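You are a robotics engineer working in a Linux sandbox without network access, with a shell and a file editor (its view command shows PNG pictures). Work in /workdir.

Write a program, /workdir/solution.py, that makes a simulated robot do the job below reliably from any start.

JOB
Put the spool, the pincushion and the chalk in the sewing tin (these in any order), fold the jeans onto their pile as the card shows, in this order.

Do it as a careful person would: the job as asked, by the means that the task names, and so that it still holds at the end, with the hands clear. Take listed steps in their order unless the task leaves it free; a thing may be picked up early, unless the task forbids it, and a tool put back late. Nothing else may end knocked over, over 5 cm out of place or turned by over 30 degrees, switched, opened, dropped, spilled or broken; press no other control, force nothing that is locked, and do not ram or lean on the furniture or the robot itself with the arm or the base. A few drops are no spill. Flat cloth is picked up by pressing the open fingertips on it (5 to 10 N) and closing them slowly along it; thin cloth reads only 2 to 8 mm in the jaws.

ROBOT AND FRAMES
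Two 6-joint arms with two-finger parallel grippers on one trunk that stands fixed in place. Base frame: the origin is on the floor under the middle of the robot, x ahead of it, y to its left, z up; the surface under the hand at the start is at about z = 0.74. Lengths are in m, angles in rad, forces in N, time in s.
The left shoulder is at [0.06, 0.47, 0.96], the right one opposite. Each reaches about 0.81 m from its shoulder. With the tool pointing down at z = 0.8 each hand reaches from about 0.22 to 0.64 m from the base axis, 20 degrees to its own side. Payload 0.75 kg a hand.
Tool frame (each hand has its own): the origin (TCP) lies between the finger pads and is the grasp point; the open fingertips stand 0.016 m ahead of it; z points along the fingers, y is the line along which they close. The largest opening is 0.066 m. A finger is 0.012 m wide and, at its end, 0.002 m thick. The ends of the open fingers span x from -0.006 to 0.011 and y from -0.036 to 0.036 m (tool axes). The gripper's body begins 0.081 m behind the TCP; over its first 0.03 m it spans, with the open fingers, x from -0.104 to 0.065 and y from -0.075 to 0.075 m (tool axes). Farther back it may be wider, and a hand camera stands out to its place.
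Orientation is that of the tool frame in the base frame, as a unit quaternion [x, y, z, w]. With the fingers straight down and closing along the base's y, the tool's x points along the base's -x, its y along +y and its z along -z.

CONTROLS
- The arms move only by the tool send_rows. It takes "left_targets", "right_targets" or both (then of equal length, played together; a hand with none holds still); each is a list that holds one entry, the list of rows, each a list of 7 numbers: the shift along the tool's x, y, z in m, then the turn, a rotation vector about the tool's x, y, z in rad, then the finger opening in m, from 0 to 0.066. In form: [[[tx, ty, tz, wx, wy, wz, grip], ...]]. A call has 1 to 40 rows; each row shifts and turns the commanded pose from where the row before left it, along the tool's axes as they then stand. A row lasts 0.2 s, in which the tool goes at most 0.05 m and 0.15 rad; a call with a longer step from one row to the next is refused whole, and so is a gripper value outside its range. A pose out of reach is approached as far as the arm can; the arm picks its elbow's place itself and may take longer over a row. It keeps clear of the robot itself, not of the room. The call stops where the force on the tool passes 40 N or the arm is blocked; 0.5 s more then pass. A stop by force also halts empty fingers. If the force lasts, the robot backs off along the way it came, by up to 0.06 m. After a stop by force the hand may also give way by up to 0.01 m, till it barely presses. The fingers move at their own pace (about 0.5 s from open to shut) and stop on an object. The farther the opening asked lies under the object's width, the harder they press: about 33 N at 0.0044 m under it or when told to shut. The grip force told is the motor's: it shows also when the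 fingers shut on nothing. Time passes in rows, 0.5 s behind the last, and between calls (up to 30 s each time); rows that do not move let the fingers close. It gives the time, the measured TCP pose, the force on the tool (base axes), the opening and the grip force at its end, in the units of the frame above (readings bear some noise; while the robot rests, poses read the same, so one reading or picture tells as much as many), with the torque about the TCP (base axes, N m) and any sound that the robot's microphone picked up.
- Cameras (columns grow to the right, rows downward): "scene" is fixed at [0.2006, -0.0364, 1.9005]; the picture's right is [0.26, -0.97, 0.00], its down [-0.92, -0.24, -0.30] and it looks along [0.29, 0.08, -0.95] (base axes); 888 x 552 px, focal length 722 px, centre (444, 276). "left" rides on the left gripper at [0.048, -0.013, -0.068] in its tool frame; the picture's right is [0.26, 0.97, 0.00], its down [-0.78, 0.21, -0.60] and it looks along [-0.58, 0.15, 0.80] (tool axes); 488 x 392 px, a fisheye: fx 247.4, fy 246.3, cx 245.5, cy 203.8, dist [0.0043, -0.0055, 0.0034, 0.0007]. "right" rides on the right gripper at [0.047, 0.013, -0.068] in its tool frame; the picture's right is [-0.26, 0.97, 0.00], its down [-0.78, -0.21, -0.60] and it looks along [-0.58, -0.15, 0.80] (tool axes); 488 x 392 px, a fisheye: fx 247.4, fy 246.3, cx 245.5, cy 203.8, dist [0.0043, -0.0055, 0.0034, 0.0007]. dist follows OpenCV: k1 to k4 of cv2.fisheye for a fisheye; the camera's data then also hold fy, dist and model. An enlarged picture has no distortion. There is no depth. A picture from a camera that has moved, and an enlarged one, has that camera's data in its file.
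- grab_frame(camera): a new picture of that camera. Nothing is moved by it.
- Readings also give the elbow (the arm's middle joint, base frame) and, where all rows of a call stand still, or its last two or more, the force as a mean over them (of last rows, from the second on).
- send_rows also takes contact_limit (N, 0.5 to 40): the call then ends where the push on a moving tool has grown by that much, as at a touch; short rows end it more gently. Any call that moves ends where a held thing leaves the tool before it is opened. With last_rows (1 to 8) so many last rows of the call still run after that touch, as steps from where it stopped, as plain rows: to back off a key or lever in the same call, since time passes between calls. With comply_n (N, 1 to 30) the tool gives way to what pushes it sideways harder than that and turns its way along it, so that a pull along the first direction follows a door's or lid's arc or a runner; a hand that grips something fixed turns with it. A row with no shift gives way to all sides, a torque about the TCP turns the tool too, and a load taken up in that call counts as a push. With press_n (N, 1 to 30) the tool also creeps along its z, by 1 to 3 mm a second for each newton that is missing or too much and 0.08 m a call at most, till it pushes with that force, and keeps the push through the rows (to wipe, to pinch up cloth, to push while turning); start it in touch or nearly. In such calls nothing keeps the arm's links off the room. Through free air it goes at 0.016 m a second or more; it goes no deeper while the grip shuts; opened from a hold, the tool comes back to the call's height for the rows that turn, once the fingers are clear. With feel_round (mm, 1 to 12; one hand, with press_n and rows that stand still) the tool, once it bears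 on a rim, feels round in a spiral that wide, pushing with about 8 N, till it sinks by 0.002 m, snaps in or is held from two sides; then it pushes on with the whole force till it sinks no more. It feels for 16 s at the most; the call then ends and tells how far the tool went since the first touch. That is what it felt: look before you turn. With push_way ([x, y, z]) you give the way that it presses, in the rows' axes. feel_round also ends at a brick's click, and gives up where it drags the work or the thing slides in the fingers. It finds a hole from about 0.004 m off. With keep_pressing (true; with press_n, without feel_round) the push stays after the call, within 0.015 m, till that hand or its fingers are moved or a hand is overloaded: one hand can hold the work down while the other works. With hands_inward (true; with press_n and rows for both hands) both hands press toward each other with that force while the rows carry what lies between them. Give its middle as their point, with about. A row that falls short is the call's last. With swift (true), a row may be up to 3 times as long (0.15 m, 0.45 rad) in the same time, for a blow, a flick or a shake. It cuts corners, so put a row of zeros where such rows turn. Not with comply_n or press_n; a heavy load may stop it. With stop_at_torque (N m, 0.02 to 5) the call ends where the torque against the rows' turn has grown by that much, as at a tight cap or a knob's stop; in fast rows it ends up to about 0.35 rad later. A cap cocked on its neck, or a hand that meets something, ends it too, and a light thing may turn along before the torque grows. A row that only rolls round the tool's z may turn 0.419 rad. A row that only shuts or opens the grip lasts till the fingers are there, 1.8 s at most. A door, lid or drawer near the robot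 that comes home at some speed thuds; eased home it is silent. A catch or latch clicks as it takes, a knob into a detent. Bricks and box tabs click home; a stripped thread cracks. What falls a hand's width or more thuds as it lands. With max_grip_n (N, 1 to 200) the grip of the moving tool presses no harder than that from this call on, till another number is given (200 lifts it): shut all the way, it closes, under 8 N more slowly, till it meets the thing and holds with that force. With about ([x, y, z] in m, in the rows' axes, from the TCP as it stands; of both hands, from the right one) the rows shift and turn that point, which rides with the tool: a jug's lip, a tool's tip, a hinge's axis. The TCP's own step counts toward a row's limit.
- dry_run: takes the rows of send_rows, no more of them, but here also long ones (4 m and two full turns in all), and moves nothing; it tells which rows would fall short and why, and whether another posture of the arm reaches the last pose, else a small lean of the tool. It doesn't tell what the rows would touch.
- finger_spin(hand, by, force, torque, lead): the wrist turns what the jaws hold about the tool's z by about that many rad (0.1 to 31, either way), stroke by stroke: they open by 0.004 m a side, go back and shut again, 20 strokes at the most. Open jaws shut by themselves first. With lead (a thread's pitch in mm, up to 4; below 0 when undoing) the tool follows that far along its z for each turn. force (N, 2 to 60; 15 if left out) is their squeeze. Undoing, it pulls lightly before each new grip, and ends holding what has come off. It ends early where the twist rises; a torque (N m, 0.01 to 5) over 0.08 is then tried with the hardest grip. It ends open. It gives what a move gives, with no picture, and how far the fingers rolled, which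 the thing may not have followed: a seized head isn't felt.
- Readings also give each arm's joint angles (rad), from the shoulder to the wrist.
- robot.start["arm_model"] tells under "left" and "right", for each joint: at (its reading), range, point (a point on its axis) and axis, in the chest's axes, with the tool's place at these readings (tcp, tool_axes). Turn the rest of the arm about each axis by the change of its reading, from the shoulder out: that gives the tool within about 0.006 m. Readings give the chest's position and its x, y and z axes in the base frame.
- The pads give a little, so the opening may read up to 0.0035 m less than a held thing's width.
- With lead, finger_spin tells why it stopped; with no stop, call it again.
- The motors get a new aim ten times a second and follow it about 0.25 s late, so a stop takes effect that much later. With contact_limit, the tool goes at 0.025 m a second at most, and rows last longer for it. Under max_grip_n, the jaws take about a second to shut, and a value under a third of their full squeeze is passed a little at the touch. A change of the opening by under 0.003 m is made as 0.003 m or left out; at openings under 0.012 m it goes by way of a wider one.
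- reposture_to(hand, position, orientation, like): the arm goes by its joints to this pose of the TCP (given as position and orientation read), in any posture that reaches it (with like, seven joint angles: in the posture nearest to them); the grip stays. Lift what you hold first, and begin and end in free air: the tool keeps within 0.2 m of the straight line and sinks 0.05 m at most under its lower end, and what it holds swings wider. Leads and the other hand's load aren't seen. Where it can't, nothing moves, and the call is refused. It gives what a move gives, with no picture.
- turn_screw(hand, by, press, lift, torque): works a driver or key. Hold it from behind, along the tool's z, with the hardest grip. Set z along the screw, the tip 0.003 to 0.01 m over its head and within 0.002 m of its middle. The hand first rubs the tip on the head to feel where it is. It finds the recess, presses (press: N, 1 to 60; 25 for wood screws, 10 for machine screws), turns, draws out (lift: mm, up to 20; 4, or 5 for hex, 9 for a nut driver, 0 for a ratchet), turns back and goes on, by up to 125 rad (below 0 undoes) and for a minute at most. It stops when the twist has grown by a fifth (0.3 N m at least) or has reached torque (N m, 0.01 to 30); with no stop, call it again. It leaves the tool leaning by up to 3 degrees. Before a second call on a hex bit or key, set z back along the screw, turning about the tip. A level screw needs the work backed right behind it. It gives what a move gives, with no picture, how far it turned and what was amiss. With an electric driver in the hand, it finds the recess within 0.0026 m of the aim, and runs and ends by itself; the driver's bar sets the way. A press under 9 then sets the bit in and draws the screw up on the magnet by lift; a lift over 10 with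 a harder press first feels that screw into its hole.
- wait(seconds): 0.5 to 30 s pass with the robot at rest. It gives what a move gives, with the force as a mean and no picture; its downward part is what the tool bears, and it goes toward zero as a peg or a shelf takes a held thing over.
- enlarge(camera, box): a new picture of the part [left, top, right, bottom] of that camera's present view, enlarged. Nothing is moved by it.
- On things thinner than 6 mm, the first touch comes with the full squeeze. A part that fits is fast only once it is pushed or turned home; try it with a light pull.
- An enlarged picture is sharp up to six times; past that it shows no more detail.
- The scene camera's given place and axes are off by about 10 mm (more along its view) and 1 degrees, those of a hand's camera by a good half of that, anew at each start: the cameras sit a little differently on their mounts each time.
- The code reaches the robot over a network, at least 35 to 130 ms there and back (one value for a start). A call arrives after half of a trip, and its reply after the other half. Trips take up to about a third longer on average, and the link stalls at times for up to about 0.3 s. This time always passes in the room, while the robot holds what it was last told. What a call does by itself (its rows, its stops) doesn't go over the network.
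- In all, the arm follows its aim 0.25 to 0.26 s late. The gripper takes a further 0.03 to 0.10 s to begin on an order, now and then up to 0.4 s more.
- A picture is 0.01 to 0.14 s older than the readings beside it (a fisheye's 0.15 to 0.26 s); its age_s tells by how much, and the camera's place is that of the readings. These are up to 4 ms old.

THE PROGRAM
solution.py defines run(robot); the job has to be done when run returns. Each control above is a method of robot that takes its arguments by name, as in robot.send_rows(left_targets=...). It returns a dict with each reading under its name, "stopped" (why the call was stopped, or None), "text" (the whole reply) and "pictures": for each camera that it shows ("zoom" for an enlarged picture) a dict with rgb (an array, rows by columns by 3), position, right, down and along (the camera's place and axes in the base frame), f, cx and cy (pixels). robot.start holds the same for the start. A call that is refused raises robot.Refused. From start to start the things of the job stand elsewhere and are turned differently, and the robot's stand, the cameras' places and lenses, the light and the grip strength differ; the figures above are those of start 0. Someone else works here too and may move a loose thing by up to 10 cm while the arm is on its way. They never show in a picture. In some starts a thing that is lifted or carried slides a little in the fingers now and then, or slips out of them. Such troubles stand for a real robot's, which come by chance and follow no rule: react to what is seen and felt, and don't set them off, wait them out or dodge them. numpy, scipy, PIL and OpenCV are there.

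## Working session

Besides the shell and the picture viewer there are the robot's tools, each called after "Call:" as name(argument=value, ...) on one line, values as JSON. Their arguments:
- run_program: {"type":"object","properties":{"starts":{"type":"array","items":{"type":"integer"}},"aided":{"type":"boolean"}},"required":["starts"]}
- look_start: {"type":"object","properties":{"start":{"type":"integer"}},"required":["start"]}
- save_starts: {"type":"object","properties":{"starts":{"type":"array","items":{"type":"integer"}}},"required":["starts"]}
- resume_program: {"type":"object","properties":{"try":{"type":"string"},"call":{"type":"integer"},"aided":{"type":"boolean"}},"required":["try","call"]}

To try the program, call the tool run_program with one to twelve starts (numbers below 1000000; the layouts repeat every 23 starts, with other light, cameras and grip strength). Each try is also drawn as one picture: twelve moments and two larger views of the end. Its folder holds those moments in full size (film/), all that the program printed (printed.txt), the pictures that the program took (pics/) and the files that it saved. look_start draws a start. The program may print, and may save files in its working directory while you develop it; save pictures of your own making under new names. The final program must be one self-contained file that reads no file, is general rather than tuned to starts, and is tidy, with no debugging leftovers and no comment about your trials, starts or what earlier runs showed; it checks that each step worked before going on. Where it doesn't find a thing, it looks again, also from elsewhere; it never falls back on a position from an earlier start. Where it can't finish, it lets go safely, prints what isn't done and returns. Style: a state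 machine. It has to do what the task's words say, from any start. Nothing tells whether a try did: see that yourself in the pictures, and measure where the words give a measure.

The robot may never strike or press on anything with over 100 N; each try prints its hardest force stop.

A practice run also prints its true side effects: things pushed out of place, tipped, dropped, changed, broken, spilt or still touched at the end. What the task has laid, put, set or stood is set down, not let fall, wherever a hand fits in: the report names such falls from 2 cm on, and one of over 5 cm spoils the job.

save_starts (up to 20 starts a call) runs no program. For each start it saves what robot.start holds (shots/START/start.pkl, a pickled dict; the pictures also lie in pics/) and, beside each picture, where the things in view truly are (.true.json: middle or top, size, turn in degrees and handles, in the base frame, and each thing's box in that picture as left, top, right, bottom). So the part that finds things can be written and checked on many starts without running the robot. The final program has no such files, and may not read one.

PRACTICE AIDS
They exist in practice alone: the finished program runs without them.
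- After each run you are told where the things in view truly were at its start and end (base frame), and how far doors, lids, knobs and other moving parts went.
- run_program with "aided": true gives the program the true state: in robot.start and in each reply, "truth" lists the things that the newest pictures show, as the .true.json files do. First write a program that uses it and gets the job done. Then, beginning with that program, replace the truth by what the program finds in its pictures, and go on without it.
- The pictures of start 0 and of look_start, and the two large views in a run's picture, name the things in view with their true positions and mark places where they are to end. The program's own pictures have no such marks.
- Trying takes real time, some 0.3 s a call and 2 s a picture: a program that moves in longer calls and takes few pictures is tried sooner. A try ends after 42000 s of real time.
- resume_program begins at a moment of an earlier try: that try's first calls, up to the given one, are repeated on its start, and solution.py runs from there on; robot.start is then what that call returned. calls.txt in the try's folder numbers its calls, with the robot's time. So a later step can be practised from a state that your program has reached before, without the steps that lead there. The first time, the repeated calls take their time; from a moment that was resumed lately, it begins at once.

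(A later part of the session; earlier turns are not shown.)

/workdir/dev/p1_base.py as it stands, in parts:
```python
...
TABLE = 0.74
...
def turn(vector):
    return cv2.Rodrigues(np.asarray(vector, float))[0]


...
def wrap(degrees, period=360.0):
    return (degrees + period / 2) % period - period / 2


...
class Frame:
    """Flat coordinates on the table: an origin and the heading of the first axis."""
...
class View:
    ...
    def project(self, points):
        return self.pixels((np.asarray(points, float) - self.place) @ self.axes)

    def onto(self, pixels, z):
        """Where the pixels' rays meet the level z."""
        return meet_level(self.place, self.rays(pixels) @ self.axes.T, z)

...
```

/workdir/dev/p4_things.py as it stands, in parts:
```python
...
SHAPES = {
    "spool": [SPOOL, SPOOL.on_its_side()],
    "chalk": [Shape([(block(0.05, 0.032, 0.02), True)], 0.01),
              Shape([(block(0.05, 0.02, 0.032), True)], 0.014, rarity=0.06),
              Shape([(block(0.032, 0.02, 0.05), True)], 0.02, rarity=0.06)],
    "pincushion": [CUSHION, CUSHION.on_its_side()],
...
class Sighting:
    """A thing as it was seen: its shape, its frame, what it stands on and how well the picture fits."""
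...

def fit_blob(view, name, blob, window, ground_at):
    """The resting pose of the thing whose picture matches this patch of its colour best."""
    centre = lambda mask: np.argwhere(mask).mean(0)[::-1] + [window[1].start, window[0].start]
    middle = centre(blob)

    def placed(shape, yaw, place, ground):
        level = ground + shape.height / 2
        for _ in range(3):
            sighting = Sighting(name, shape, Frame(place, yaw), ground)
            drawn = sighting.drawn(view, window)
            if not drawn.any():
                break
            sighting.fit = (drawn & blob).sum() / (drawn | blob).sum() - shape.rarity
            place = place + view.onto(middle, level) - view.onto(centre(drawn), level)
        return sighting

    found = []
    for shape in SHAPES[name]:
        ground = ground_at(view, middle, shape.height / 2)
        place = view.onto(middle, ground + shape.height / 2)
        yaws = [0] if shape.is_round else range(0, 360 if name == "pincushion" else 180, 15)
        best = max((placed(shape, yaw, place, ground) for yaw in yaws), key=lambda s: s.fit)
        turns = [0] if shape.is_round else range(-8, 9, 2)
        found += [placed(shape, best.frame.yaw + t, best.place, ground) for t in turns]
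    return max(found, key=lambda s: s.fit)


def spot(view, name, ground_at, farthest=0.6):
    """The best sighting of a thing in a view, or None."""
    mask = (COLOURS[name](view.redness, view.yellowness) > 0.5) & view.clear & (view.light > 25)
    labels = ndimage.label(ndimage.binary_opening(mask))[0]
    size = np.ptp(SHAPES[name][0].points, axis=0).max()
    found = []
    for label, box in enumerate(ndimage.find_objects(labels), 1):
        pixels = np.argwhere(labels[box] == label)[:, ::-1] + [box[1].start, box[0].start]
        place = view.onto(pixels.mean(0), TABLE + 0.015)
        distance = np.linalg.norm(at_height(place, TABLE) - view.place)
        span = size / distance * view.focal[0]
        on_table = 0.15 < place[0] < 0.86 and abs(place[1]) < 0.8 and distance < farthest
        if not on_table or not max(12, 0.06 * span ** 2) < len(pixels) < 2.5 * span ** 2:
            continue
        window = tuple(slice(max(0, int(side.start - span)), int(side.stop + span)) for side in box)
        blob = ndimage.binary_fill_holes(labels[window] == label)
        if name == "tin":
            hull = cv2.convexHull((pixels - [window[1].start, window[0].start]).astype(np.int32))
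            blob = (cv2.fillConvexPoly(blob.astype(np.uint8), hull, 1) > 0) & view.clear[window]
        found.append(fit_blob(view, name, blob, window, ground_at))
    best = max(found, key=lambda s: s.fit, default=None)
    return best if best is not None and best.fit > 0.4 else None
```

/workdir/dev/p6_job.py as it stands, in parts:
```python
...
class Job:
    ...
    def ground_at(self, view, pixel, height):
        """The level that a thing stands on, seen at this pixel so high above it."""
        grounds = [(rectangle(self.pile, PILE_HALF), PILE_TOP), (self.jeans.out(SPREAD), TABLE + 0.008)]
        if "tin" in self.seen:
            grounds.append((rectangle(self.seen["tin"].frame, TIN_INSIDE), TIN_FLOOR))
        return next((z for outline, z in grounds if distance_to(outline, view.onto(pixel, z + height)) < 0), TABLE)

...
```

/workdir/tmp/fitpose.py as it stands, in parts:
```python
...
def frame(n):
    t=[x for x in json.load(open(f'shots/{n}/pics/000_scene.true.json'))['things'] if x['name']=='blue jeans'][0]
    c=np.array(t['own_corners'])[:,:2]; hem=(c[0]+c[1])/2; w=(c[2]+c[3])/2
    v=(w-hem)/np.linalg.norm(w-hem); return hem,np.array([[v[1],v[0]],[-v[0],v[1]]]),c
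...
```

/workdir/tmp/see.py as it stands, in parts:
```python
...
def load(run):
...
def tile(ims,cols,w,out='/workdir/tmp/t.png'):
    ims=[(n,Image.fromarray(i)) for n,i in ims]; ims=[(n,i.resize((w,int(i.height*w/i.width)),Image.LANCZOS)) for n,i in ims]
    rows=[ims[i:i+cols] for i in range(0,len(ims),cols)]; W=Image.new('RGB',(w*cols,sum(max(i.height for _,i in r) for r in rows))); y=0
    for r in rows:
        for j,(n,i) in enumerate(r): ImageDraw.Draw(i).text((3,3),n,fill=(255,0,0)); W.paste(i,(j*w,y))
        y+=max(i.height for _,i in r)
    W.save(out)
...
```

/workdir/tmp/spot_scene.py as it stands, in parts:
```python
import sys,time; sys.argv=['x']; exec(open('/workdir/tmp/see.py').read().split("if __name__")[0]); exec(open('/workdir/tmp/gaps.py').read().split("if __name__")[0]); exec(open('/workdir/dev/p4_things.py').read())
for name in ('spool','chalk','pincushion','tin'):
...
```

```bash
cd /workdir && cut -c1-200 runs/012_start9/log.txt | grep -v "^start\|JEANS" | head -150
```

```text
== calibrate None t=0
calibrated 0.8241848947585637 [ 0.3878 -0.3555] -2.750709018596659
   pile [ 0.3836 -0.5305] 20.2 [0.2283 0.1867] ('true', array([-0.0002, -0.0133]), -0.2)
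   saw tin [0.456 0.424] yaw 84 g 0.740 fit 0.98 shape 0 err [2. 1.] dyaw 0 true z 0.757 tilt 0
   saw spool [0.722 0.278] yaw 0 g 0.740 fit 0.92 shape 0 err [ 3. -1.] dyaw -6 true z 0.76 tilt 0
   saw chalk [0.59  0.426] yaw 73 g 0.740 fit 0.90 shape 0 err [ 3. -1.] dyaw -3 true z 0.75 tilt 0
   saw pincushion [ 0.662 -0.417] yaw 0 g 0.740 fit 0.84 shape 0 err [-2.  1.] dyaw 57 true z 0.757 tilt 0
== choose_thing None t=27
== approach_thing chalk t=27
hover     t=30.8/37 l [0.5809 0.4012 0.814 ] z=[-0.01 -0.   -1.  ] F=[-8.8, 1.5, 1.2] w=0.066 g=0.1
   saw spool [0.72  0.282] yaw 0 g 0.740 fit 0.62 shape 0 err [1. 3.] dyaw -6 true z 0.76 tilt 0
   no pincushion
   saw chalk [0.59  0.428] yaw 75 g 0.740 fit 0.91 shape 0 err [3. 1.] dyaw -1 true z 0.75 tilt 0
== take_thing chalk t=31
down      t=33.2/39 l [0.5872 0.4267 0.744 ] z=[-0.  0. -1.] F=[1.4, 0.9, 2.8] w=0.066 g=0.0
   aim [0.59   0.4276 0.744 ] yaw 75 lean 0 width 0.032 blocked False
settled   t=34.1/40 l [0.5906 0.427  0.745 ] z=[-0.  0. -1.] F=[-9.7, -0.4, 2.0] w=0.066 g=0.0
shut      t=39.1/44 l [0.5922 0.4273 0.745 ] z=[ 0.01  0.   -1.  ] F=[-5.5, 0.4, 1.3] w=0.0003 g=0.0
   saw chalk [0.59  0.428] yaw 75 g 0.740 fit 0.91 shape 0 err [-66. -50.] dyaw 0 true z 0.75 tilt 0
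== approach_thing chalk t=42
hover     t=43.0/47 l [0.5807 0.3939 0.8168] z=[-0.01  0.   -1.  ] F=[8.5, -1.7, -3.4] w=0.066 g=0.1
   saw spool [0.72  0.283] yaw 0 g 0.740 fit 0.83 shape 0 err [1. 4.] dyaw -6 true z 0.76 tilt 0
   no pincushion
   saw chalk [0.66  0.479] yaw 75 g 0.740 fit 0.93 shape 0 err [4. 1.] dyaw 0 true z 0.75 tilt 0
== approach_thing chalk t=43
hover     t=46.3/50 l [0.6275 0.494  0.8155] z=[ 0.09 -0.02 -1.  ] F=[-7.0, 0.0, 0.8] w=0.066 g=0.0
   no spool
   no pincushion
   saw chalk [0.66  0.479] yaw 75 g 0.740 fit 0.90 shape 0 err [4. 1.] dyaw 0 true z 0.75 tilt 0
== take_thing chalk t=46
down      t=48.8/52 l [0.6632 0.4763 0.744 ] z=[ 0.1  -0.03 -0.99] F=[-9.5, -1.1, 3.4] w=0.066 g=0.1
   aim [0.6607 0.4785 0.744 ] yaw -15 lean 6 width 0.05 blocked False
settled   t=49.7/52 l [0.6627 0.4777 0.7433] z=[ 0.1  -0.02 -0.99] F=[14.3, 0.4, -4.2] w=0.066 g=0.1
shut      t=51.9/55 l [0.6605 0.4803 0.741 ] z=[ 0.1  -0.02 -1.  ] F=[3.2, 0.6, -0.1] w=0.0493 g=10.0
   saw chalk [0.66  0.479] yaw 75 g 0.740 fit 0.90 shape 0 err [ 4. -0.] dyaw 0 true z 0.75 tilt 0
== stow_thing chalk t=52
carried   t=56.3/59 l [0.4555 0.4243 0.827 ] z=[ 0.01 -0.1  -0.99] F=[8.5, -0.7, -2.4] w=0.0493 g=9.6
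   saw tin [0.466 0.462] yaw 92 g 0.740 fit 0.84 shape 0 err [12. 39.] dyaw 8 true z 0.757 tilt 0
== stow_thing chalk t=56
carried   t=57.8/61 l [0.4671 0.462  0.8192] z=[-0.   -0.1  -0.99] F=[-6.9, -1.0, 0.7] w=0.0493 g=10.3
   saw tin [0.465 0.468] yaw 157 g 0.740 fit 0.59 shape 0 err [11. 45.] dyaw 73 true z 0.757 tilt 0
   slot [ 0.0575 -0.    ] []
lowered   t=60.4/64 l [0.5189 0.4451 0.7974] z=[ 0.1  -0.05 -0.99] F=[-7.0, 0.8, 1.3] w=0.0493 g=9.6
lowered   t=63.6/67 l [0.5175 0.4441 0.7747] z=[ 0.1  -0.04 -0.99] F=[-0.9, -0.4, 7.8] w=0.0493 g=9.8
touched   t=65.1/69 l [0.5169 0.4438 0.775 ] z=[ 0.09 -0.04 -0.99] F=[0.2, 0.8, 5.1] w=0.0493 g=9.6
   aim [0.5188 0.4452 0.748 ]
== stow_thing chalk t=65
carried   t=66.7/71 l [0.4658 0.4702 0.8205] z=[ 0.09 -0.04 -0.99] F=[7.4, -0.2, -2.9] w=0.0493 g=10.2
   saw tin [0.441 0.426] yaw 94 g 0.740 fit 0.86 shape 0 err [-11.   4.] dyaw 9 true z 0.757 tilt 0
== stow_thing chalk t=67
carried   t=69.6/75 l [0.4388 0.423  0.8209] z=[ 0.01 -0.1  -0.99] F=[5.8, -0.6, -3.8] w=0.0493 g=9.4
   saw tin [0.458 0.455] yaw 84 g 0.740 fit 0.73 shape 0 err [ 6. 33.] dyaw -1 true z 0.757 tilt 0
== stow_thing chalk t=70
carried   t=71.0/77 l [0.4551 0.4557 0.8178] z=[-0.02 -0.1  -0.99] F=[-7.0, -0.5, 1.2] w=0.0493 g=9.2
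   saw tin [0.465 0.468] yaw 156 g 0.740 fit 0.59 shape 0 err [13. 46.] dyaw 71 true z 0.757 tilt 0
   slot [ 0.0575 -0.    ] []
lowered   t=73.8/80 l [0.5181 0.4443 0.7951] z=[ 0.1  -0.05 -0.99] F=[-6.1, 0.3, 1.4] w=0.0493 g=9.8
lowered   t=76.7/83 l [0.5176 0.4453 0.7673] z=[ 0.09 -0.04 -1.  ] F=[-6.6, 0.4, 1.7] w=0.0493 g=10.4
touched   t=78.3/85 l [0.5176 0.4452 0.7669] z=[ 0.09 -0.04 -1.  ] F=[-4.6, 1.3, 5.4] w=0.0493 g=10.1
   aim [0.5176 0.4447 0.748 ]
== stow_thing chalk t=78
carried   t=79.9/87 l [0.4688 0.4689 0.822 ] z=[ 0.11 -0.04 -0.99] F=[7.1, 0.5, -2.9] w=0.0493 g=10.0
   saw tin [0.445 0.427] yaw 90 g 0.740 fit 0.92 shape 0 err [-9.  6.] dyaw 2 true z 0.757 tilt 0
== stow_thing chalk t=80
carried   t=82.9/91 l [0.442  0.4263 0.8201] z=[ 0.   -0.11 -0.99] F=[-3.7, 0.3, -1.6] w=0.0493 g=10.0
   saw tin [0.456 0.442] yaw 92 g 0.740 fit 0.83 shape 0 err [ 2. 21.] dyaw 4 true z 0.757 tilt 0
   slot [ 0.0575 -0.    ] []
lowered   t=84.2/92 l [0.4564 0.3836 0.7948] z=[-0.01 -0.1  -0.99] F=[-6.3, 1.1, 1.9] w=0.0493 g=9.7
lowered   t=85.2/93 l [0.4574 0.3848 0.7591] z=[-0.   -0.1  -0.99] F=[1.6, 0.2, 2.6] w=0.0493 g=10.2
touched   t=86.7/95 l [0.4568 0.385  0.7514] z=[-0.   -0.1  -0.99] F=[1.7, -0.1, 3.0] w=0.0493 g=10.3
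   aim [0.4577 0.3843 0.748 ]
== check_tin chalk t=89
   saw tin [0.458 0.423] yaw 88 g 0.740 fit 0.97 shape 0 err [4. 2.] dyaw 0 true z 0.757 tilt 0
   saw chalk [0.457 0.384] yaw -4 g 0.744 fit 0.87 shape 0 err [ 4. -1.] dyaw -4 true z 0.754 tilt 0
== choose_thing chalk t=92
== approach_thing spool t=92
hover     t=96.1/103 l [0.7015 0.2901 0.8167] z=[ 0.57 -0.16 -0.81] F=[-11.2, 3.4, 0.9] w=0.0632 g=0.0
   no pincushion
   no chalk
   saw spool [0.722 0.28 ] yaw 0 g 0.740 fit 0.95 shape 0 err [3. 1.] dyaw -6 true z 0.76 tilt 0
== take_thing spool t=96
down      t=100.6/107 l [0.7354 0.2766 0.751 ] z=[ 0.6  -0.17 -0.78] F=[-2.9, 0.9, 2.8] w=0.0632 g=0.1
   aim [0.7328 0.2771 0.744 ] yaw -16 lean 38 width 0.034 blocked False
settled   t=101.5/107 l [0.733  0.2768 0.7445] z=[ 0.6  -0.17 -0.79] F=[2.0, -0.8, 1.8] w=0.0632 g=0.0
shut      t=104.7/110 l [0.7332 0.2799 0.7427] z=[ 0.59 -0.17 -0.79] F=[-2.1, 0.4, 3.7] w=0.0326 g=10.3
   saw spool [0.722 0.28 ] yaw 0 g 0.740 fit 0.95 shape 0 err [ 2. -2.] dyaw -7 true z 0.76 tilt 0
== stow_thing spool t=105
carried   t=109.6/115 l [0.4602 0.4213 0.8227] z=[-0.01 -0.62 -0.78] F=[-6.1, -1.9, 0.7] w=0.0326 g=9.8
   saw tin [0.457 0.429] yaw 88 g 0.740 fit 0.97 shape 0 err [3. 8.] dyaw 0 true z 0.757 tilt 0
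   saw chalk [0.455 0.374] yaw 2 g 0.744 fit 0.62 shape 0 err [  2. -11.] dyaw 2 true z 0.754 tilt 0
   slot [ 0.0079 -0.    ] [('chalk', array([ 0.0545, -0.0001]))]
lowered   t=111.7/118 l [0.4575 0.4099 0.7911] z=[-0.02 -0.61 -0.79] F=[-4.7, -1.0, 1.4] w=0.0326 g=9.5
lowered   t=114.6/122 l [0.4534 0.4095 0.757 ] z=[-0.03 -0.62 -0.79] F=[6.6, 0.7, -5.3] w=0.0326 g=9.6
touched   t=116.1/123 l [0.4539 0.4095 0.7562] z=[-0.02 -0.62 -0.79] F=[-0.4, -0.4, 0.2] w=0.0326 g=9.6
   aim [0.4561 0.4101 0.748 ]
== check_tin spool t=119
   saw tin [0.456 0.423] yaw 88 g 0.740 fit 0.97 shape 0 err [2. 2.] dyaw 0 true z 0.757 tilt 0
   saw spool [0.453 0.42 ] yaw 0 g 0.744 fit 0.65 shape 0 err [ 3. -0.] dyaw 69 true z 0.764 tilt 0
   saw chalk [0.456 0.384] yaw -2 g 0.744 fit 0.88 shape 0 err [ 3. -1.] dyaw -2 true z 0.754 tilt 0
== choose_thing spool t=122
== approach_thing pincushion t=122
hover     t=125.3/131 r [ 0.6358 -0.4143  0.815 ] z=[ 0.1   0.01 -0.99] F=[-12.5, -1.7, -1.4] w=0.066 g=0.1
   no spool
   no chalk
   saw pincushion [ 0.663 -0.418] yaw 0 g 0.740 fit 0.89 shape 0 err [-1.  0.] dyaw 57 true z 0.757 tilt 0
== take_thing pincushion t=125
down      t=129.7/135 r [ 0.6618 -0.4177  0.7408] z=[ 0.13  0.01 -0.99] F=[2.3, -0.2, 3.5] w=0.066 g=0.0
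   aim [ 0.6633 -0.4177  0.744 ] yaw 5 lean 8 width 0.048 blocked False
settled   t=131.6/136 r [ 0.6644 -0.4171  0.7444] z=[ 0.14  0.02 -0.99] F=[10.2, 1.4, -1.3] w=0.066 g=0.0
shut      t=134.1/139 r [ 0.6629 -0.4154  0.7415] z=[ 0.14  0.02 -0.99] F=[15.0, 1.5, -0.9] w=0.0469 g=10.3
   saw pincushion [ 0.663 -0.418] yaw 0 g 0.740 fit 0.89 shape 0 err [-1. -2.] dyaw 57 true z 0.757 tilt 0
== pass_thing pincushion t=134
carried   t=139.0/144 r [ 0.4048 -0.0355  0.8217] z=[ 0.1   0.11 -0.99] F=[-6.3, -8.2, -0.2] w=0.0469 g=9.7
lowered   t=140.1/145 r [ 0.4033 -0.0366  0.7884] z=[ 0.08  0.1  -0.99] F=[-1.4, -2.3, 1.1] w=0.0469 g=10.0
lowered   t=143.1/148 r [ 0.4041 -0.0315  0.7528] z=[ 0.09  0.11 -0.99] F=[1.2, 1.0, -1.7] w=0.0469 g=9.5
touched   t=144.7/149 r [ 0.4065 -0.0285  0.7518] z=[ 0.1   0.13 -0.99] F=[-2.2, -2.7, 2.5] w=0.0469 g=10.2
   aim [ 0.4035 -0.0354  0.744 ]
== approach_thing pincushion t=148
hover     t=154.9/157 l [ 0.3839 -0.011   0.8122] z=[ 0.12 -0.12 -0.99] F=[0.2, 0.0, 2.3] w=0.0646 g=0.1
   no spool
   no chalk
   saw pincushion [ 0.408 -0.03 ] yaw 0 g 0.740 fit 0.89 shape 0 err [3. 2.] dyaw 11 true z 0.757 tilt 0
== take_thing pincushion t=155
down      t=159.1/160 l [ 0.4061 -0.0292  0.7419] z=[ 0.11 -0.07 -0.99] F=[-1.6, 1.6, 2.9] w=0.0646 g=0.2
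   aim [ 0.4087 -0.0299  0.744 ] yaw -35 lean 8 width 0.048 blocked False
settled   t=161.1/162 l [ 0.4085 -0.0292  0.7425] z=[ 0.11 -0.08 -0.99] F=[0.9, -1.9, -4.1] w=0.0646 g=0.1
shut      t=163.3/164 l [ 0.411  -0.0294  0.7467] z=[ 0.12 -0.08 -0.99] F=[4.0, -5.3, -1.1] w=0.0469 g=9.2
   saw pincushion [ 0.408 -0.03 ] yaw 0 g 0.740 fit 0.89 shape 0 err [2. 1.] dyaw 10 true z 0.757 tilt 0
== stow_thing pincushion t=163
carried   t=167.8/168 l [0.4582 0.4238 0.8174] z=[ 0.   -0.15 -0.99] F=[-6.3, 0.3, -0.5] w=0.0469 g=10.2
   saw tin [0.458 0.461] yaw 90 g 0.740 fit 0.90 shape 0 err [ 4. 40.] dyaw 2 true z 0.757 tilt 0
== stow_thing pincushion t=168
carried   t=169.3/170 l [0.4579 0.4578 0.8175] z=[-0.   -0.14 -0.99] F=[-2.0, 0.7, -1.7] w=0.0469 g=10.0
   saw tin [0.455 0.445] yaw 83 g 0.740 fit 0.65 shape 0 err [ 1. 24.] dyaw -5 true z 0.757 tilt 0
   saw spool [0.47  0.437] yaw 0 g 0.744 fit 0.51 shape 0 err [20. 17.] dyaw 69 true z 0.764 tilt 0
   no chalk
   slot [-0.0464 -0.    ] [('spool', array([0.0061, 0.0162])), ('chalk', array([0.0606, 0.0089]))]
lowered   t=170.6/172 l [0.459  0.4898 0.7959] z=[-0.02 -0.14 -0.99] F=[-6.3, -1.9, 1.5] w=0.0469 g=9.7
lowered   t=174.3/176 l [0.4572 0.4913 0.7618] z=[-0.03 -0.14 -0.99] F=[-3.5, -0.9, 1.1] w=0.0469 g=9.8
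touched   t=175.8/178 l [0.4566 0.4912 0.7606] z=[-0.03 -0.14 -0.99] F=[-5.2, -1.6, 7.5] w=0.0469 g=9.7
   aim [0.4603 0.4908 0.748 ]
== check_tin pincushion t=179
   saw tin [0.458 0.434] yaw 86 g 0.740 fit 0.97 shape 0 err [3. 2.] dyaw 0 true z 0.757 tilt 0
   saw spool [0.454 0.431] yaw 0 g 0.744 fit 0.67 shape 0 err [ 4. -0.] dyaw 70 true z 0.764 tilt 0
   saw chalk [0.457 0.395] yaw -2 g 0.744 fit 0.87 shape 0 err [ 4. -1.] dyaw -1 true z 0.754 tilt 0
   saw pincushion [0.458 0.492] yaw 0 g 0.744 fit 0.93 shape 0 err [7. 4.] dyaw 60 true z 0.772 tilt 47
== find_jeans pincushion t=182
== park pincushion t=182
END ['jeans'] {'find the spread jeans': 1, 'take hold of the chalk': 3, 'put the chalk in the tin': 7, 'get all three things into the tin': 3, 'take hold of the spool': 1, 'put the spool in the tin': 
```

```bash
cd /workdir && python3 tmp/see.py 4 400 "012/0:hover,down,tin,tin#2" "012/9:tin,tin#8,tin#9,check#3" 
```

```text
(no output)
```

View /workdir/tmp/t.png

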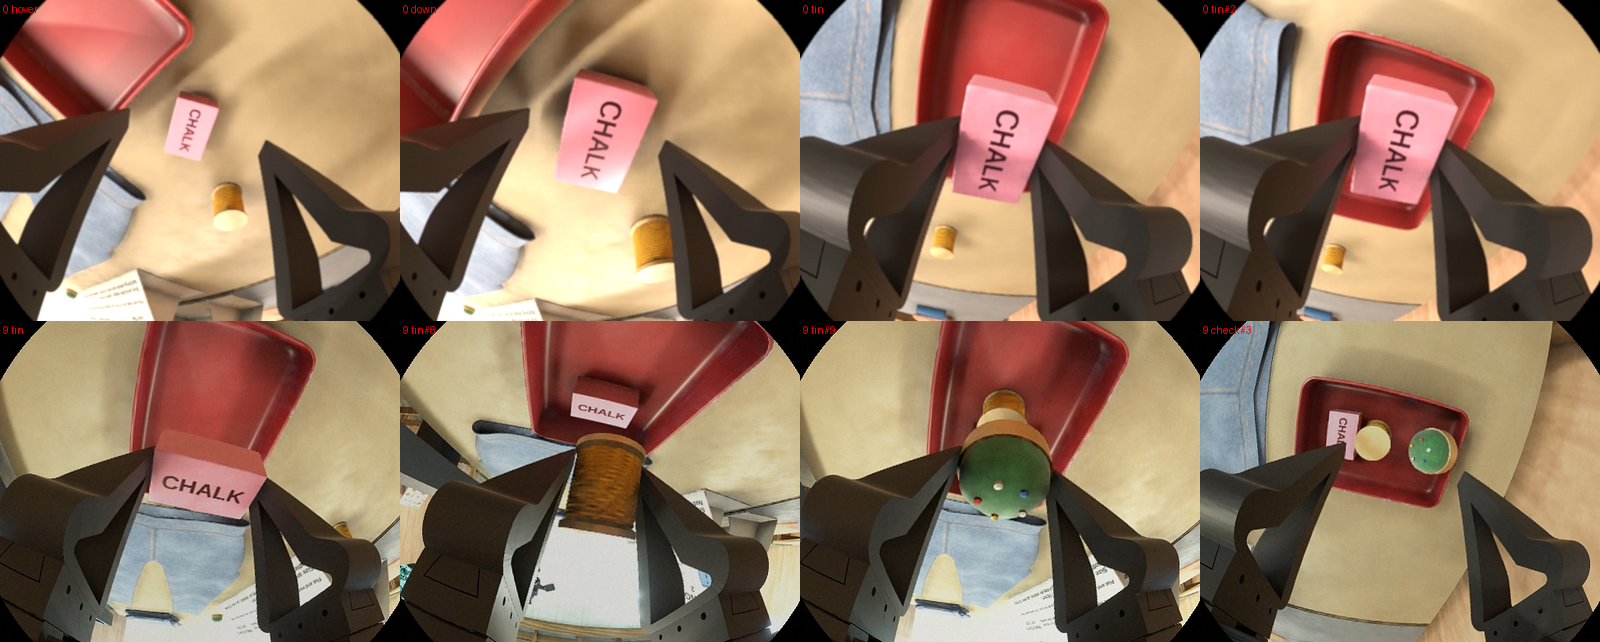

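```bash
cd /workdir && python3 - <<'E'
import re
def sub(f,a,b,n=1):
    s=open(f).read(); assert a in s,(f,a); open(f,'w').write(s.replace(a,b) if n==0 else s.replace(a,b,n))
open('/workdir/tmp/ed.py','w').write('''def sub(f,a,b,n=1):
    f='/workdir/dev/'+f; s=open(f).read(); assert a in s,(f,a); open(f,'w').write(s.replace(a,b) if n==0 else s.replace(a,b,n))
def between(f,a,b,new):
    f='/workdir/dev/'+f; s=open(f).read(); i=s.index(a); j=s.index(b,i+1) if b else len(s); open(f,'w').write(s[:i]+new+s[j:])
''')
E
python3 - <<'E'
exec(open('/workdir/tmp/ed.py').read())
between('p4_things.py','def fit_blob(','def spot(','''def fit_blob(view, name, blob, window, ground_at):
    """The resting pose of the thing whose picture matches this patch of its colour best."""
    centre = lambda mask: np.argwhere(mask).mean(0)[::-1] + [window[1].start, window[0].start]
    middle, best_of = centre(blob), lambda sightings: max(sightings, key=lambda s: s.fit)

    def rated(shape, place, yaw, ground):
        sighting = Sighting(name, shape, Frame(place, yaw), ground)
        drawn = sighting.drawn(view, window)
        sighting.fit = (drawn & blob).sum() / (drawn | blob).sum() - shape.rarity
        return sighting, drawn

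    def centred(shape, yaw, ground):
        level = ground + shape.height / 2
        place = view.onto(middle, level)
        for _ in range(3):
            sighting, drawn = rated(shape, place, yaw, ground)
            if drawn.any():
                place = place + view.onto(middle, level) - view.onto(centre(drawn), level)
        return sighting

    def polished(best):
        steps = np.r_[np.eye(3), -np.eye(3)] * [1, 1, 0 if best.shape.is_round else 1000]
        for size in np.repeat([0.008, 0.004, 0.002, 0.001], [6, 3, 3, 2]):
            best = best_of([best] + [rated(best.shape, best.place + size * step[:2], best.frame.yaw + size * step[2],
                                           best.ground)[0] for step in steps])
        return best

    found = []
    for shape in SHAPES[name]:
        ground = ground_at(view, middle, shape.height / 2)
        yaws = [0] if shape.is_round else range(0, 360 if name == "pincushion" else 180, 15)
        found.append(polished(best_of([centred(shape, yaw, ground) for yaw in yaws])))
    return best_of(found)


''')
E
cat > tmp/tinfit.py <<'E'
import sys,time; sys.argv=['x']; exec(open('/workdir/tmp/see.py').read().split("if __name__")[0]); exec(open('/workdir/dev/p4_things.py').read())
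import re
ims=[]
for s,true in ((0,(0.437,0.416,0)),(9,(0.457,0.424,86))):
    vs,extra=load(f'012_start{s}')
    for k,v in vs.items():
        if not k.startswith('tin'): continue
        err,mount=extra['cal']['left']; shift=mount[0]+err[14:17]; ax=turn(err[17:20])@mount[1]
        A=v.axes@ax.T; P=v.place-A@shift
        pts=np.array([(x,y,z) for x in(-.028,.028) for y in (-.027,.027) for z in (-0.012,0.02)])*([1,1,1] if s==9 else [1,.65,1])
        hull=cv2.convexHull(v.project(P+pts@A.T).astype(np.int32))
        v.clear&=~(cv2.fillConvexPoly(np.zeros(v.clear.shape,np.uint8),hull,1)>0)
        t=time.time(); f=spot(v,'tin',lambda *a:TABLE); print(s,k,np.round((f.place-true[:2])*1000),round(wrap(f.frame.yaw-true[2],180)),round(f.fit,2),round(time.time()-t,2))
        im=v.rgb.copy(); im[~v.clear]=im[~v.clear]//2+np.uint8([0,100,0]); ims.append((f'{s} {k}',im))
tile(ims[:3]+ims[8:10]+ims[-3:],4,400)
E
python3 tmp/tinfit.py
```

```text
0 tin [-54.  -3.] 0 0.94 0.05
0 tin#2 [-58.  -9.] 61 0.44 0.05
0 tin#3 [8. 8.] 0 0.95 0.05
0 tin#4 [-41.  -6.] 1 0.92 0.05
0 tin#5 [ 0. -7.] 0 0.59 0.05
0 tin#6 [  1. -12.] -4 0.72 0.05
0 tin#7 [6. 3.] 0 0.75 0.05
0 tin#8 [3. 8.] -2 0.9 0.05
9 tin [10. 42.] 6 0.87 0.05
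9 tin#2 [6. 1.] 5 0.82 0.05
9 tin#3 [-9.  3.] 0 0.91 0.05
9 tin#4 [ 6. -0.] -3 0.93 0.05
9 tin#5 [2. 0.] 2 0.93 0.05
9 tin#6 [-10.   1.] 3 0.92 0.05
9 tin#7 [8. 1.] -2 0.92 0.05
9 tin#8 [-13.  18.] 11 0.83 0.1
9 tin#9 [ 2. 49.] 5 0.93 0.05
9 tin#10 [ 2. -3.] 2 0.94 0.05
```

View /workdir/tmp/t.png

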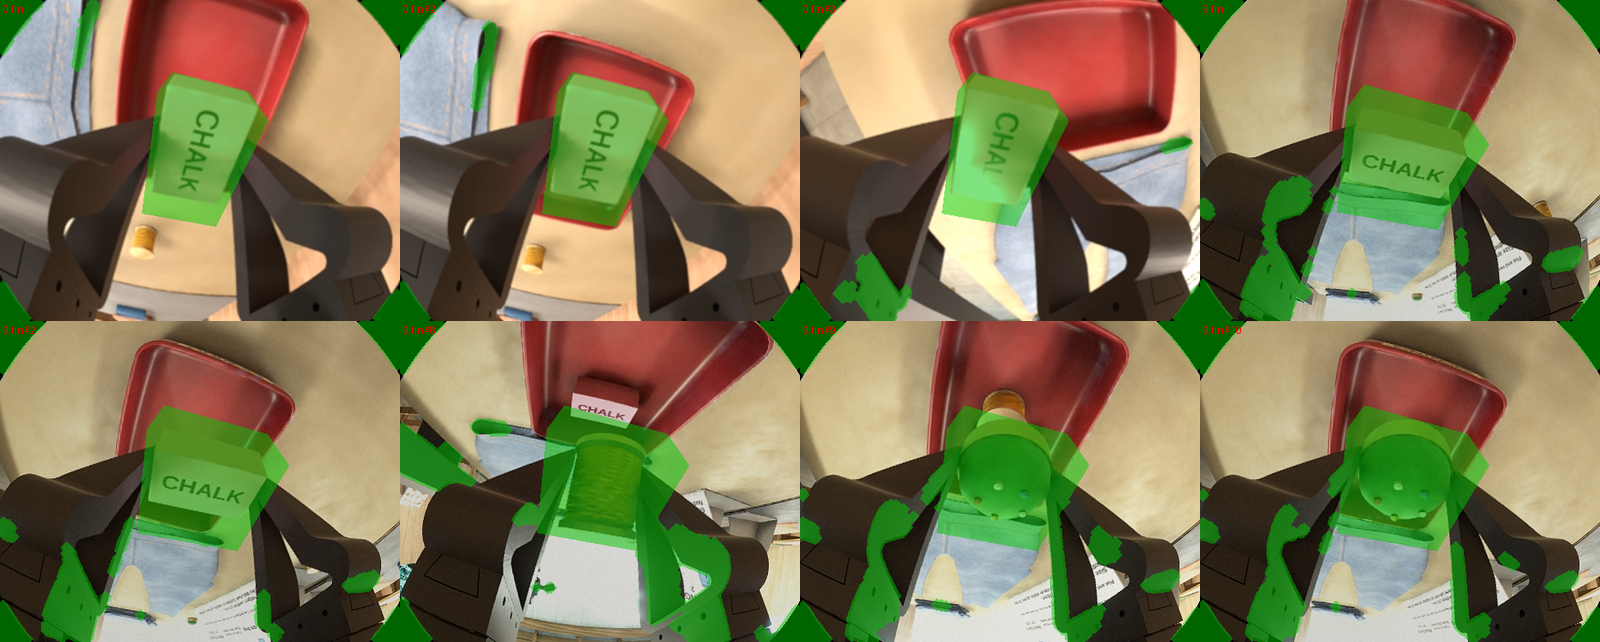

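```bash
cd /workdir && cat > tmp/fing.py <<'E'
import sys,time; sys.argv=['x']; exec(open('/workdir/tmp/see.py').read().split("if __name__")[0]); exec(open('/workdir/dev/p4_things.py').read())
def finger(width,side):
    pts=[(x,side*(width/2+y),z) for z,xs,ys in ((0.018,(-0.008,0.013),(-0.003,0.005)),(-0.045,(-0.028,0.03),(-0.003,0.034))) for x in xs for y in ys]
    pts=np.array(pts); return np.concatenate([a+(pts-a)*t for a in pts for t in (0.25,0.5,1)])
ims=[]
for s,k,w in ((0,'hover',.066),(0,'tin',.0315),(9,'tin#7',.049),(9,'tin#8',.0326),(9,'check',.066),(9,'hover#5',.066)):
    vs,extra=load(f'012_start{s}'); v=vs[k]
    err,mount=extra['cal']['right' if k=='hover#5' else 'left']; shift=mount[0]+err[14:17]; ax=turn(err[17:20])@mount[1]
    A=v.axes@ax.T; P=v.place-A@shift; im=v.rgb.copy()
    for side in (-1,1):
        cv2.polylines(im,[cv2.convexHull(v.project(P+finger(w,side)@A.T).astype(np.int32))],True,(0,255,0),1)
    ims.append((f'{s} {k}',im))
tile(ims,3,440)
E
python3 tmp/fing.py
```

```text
(no output)
```

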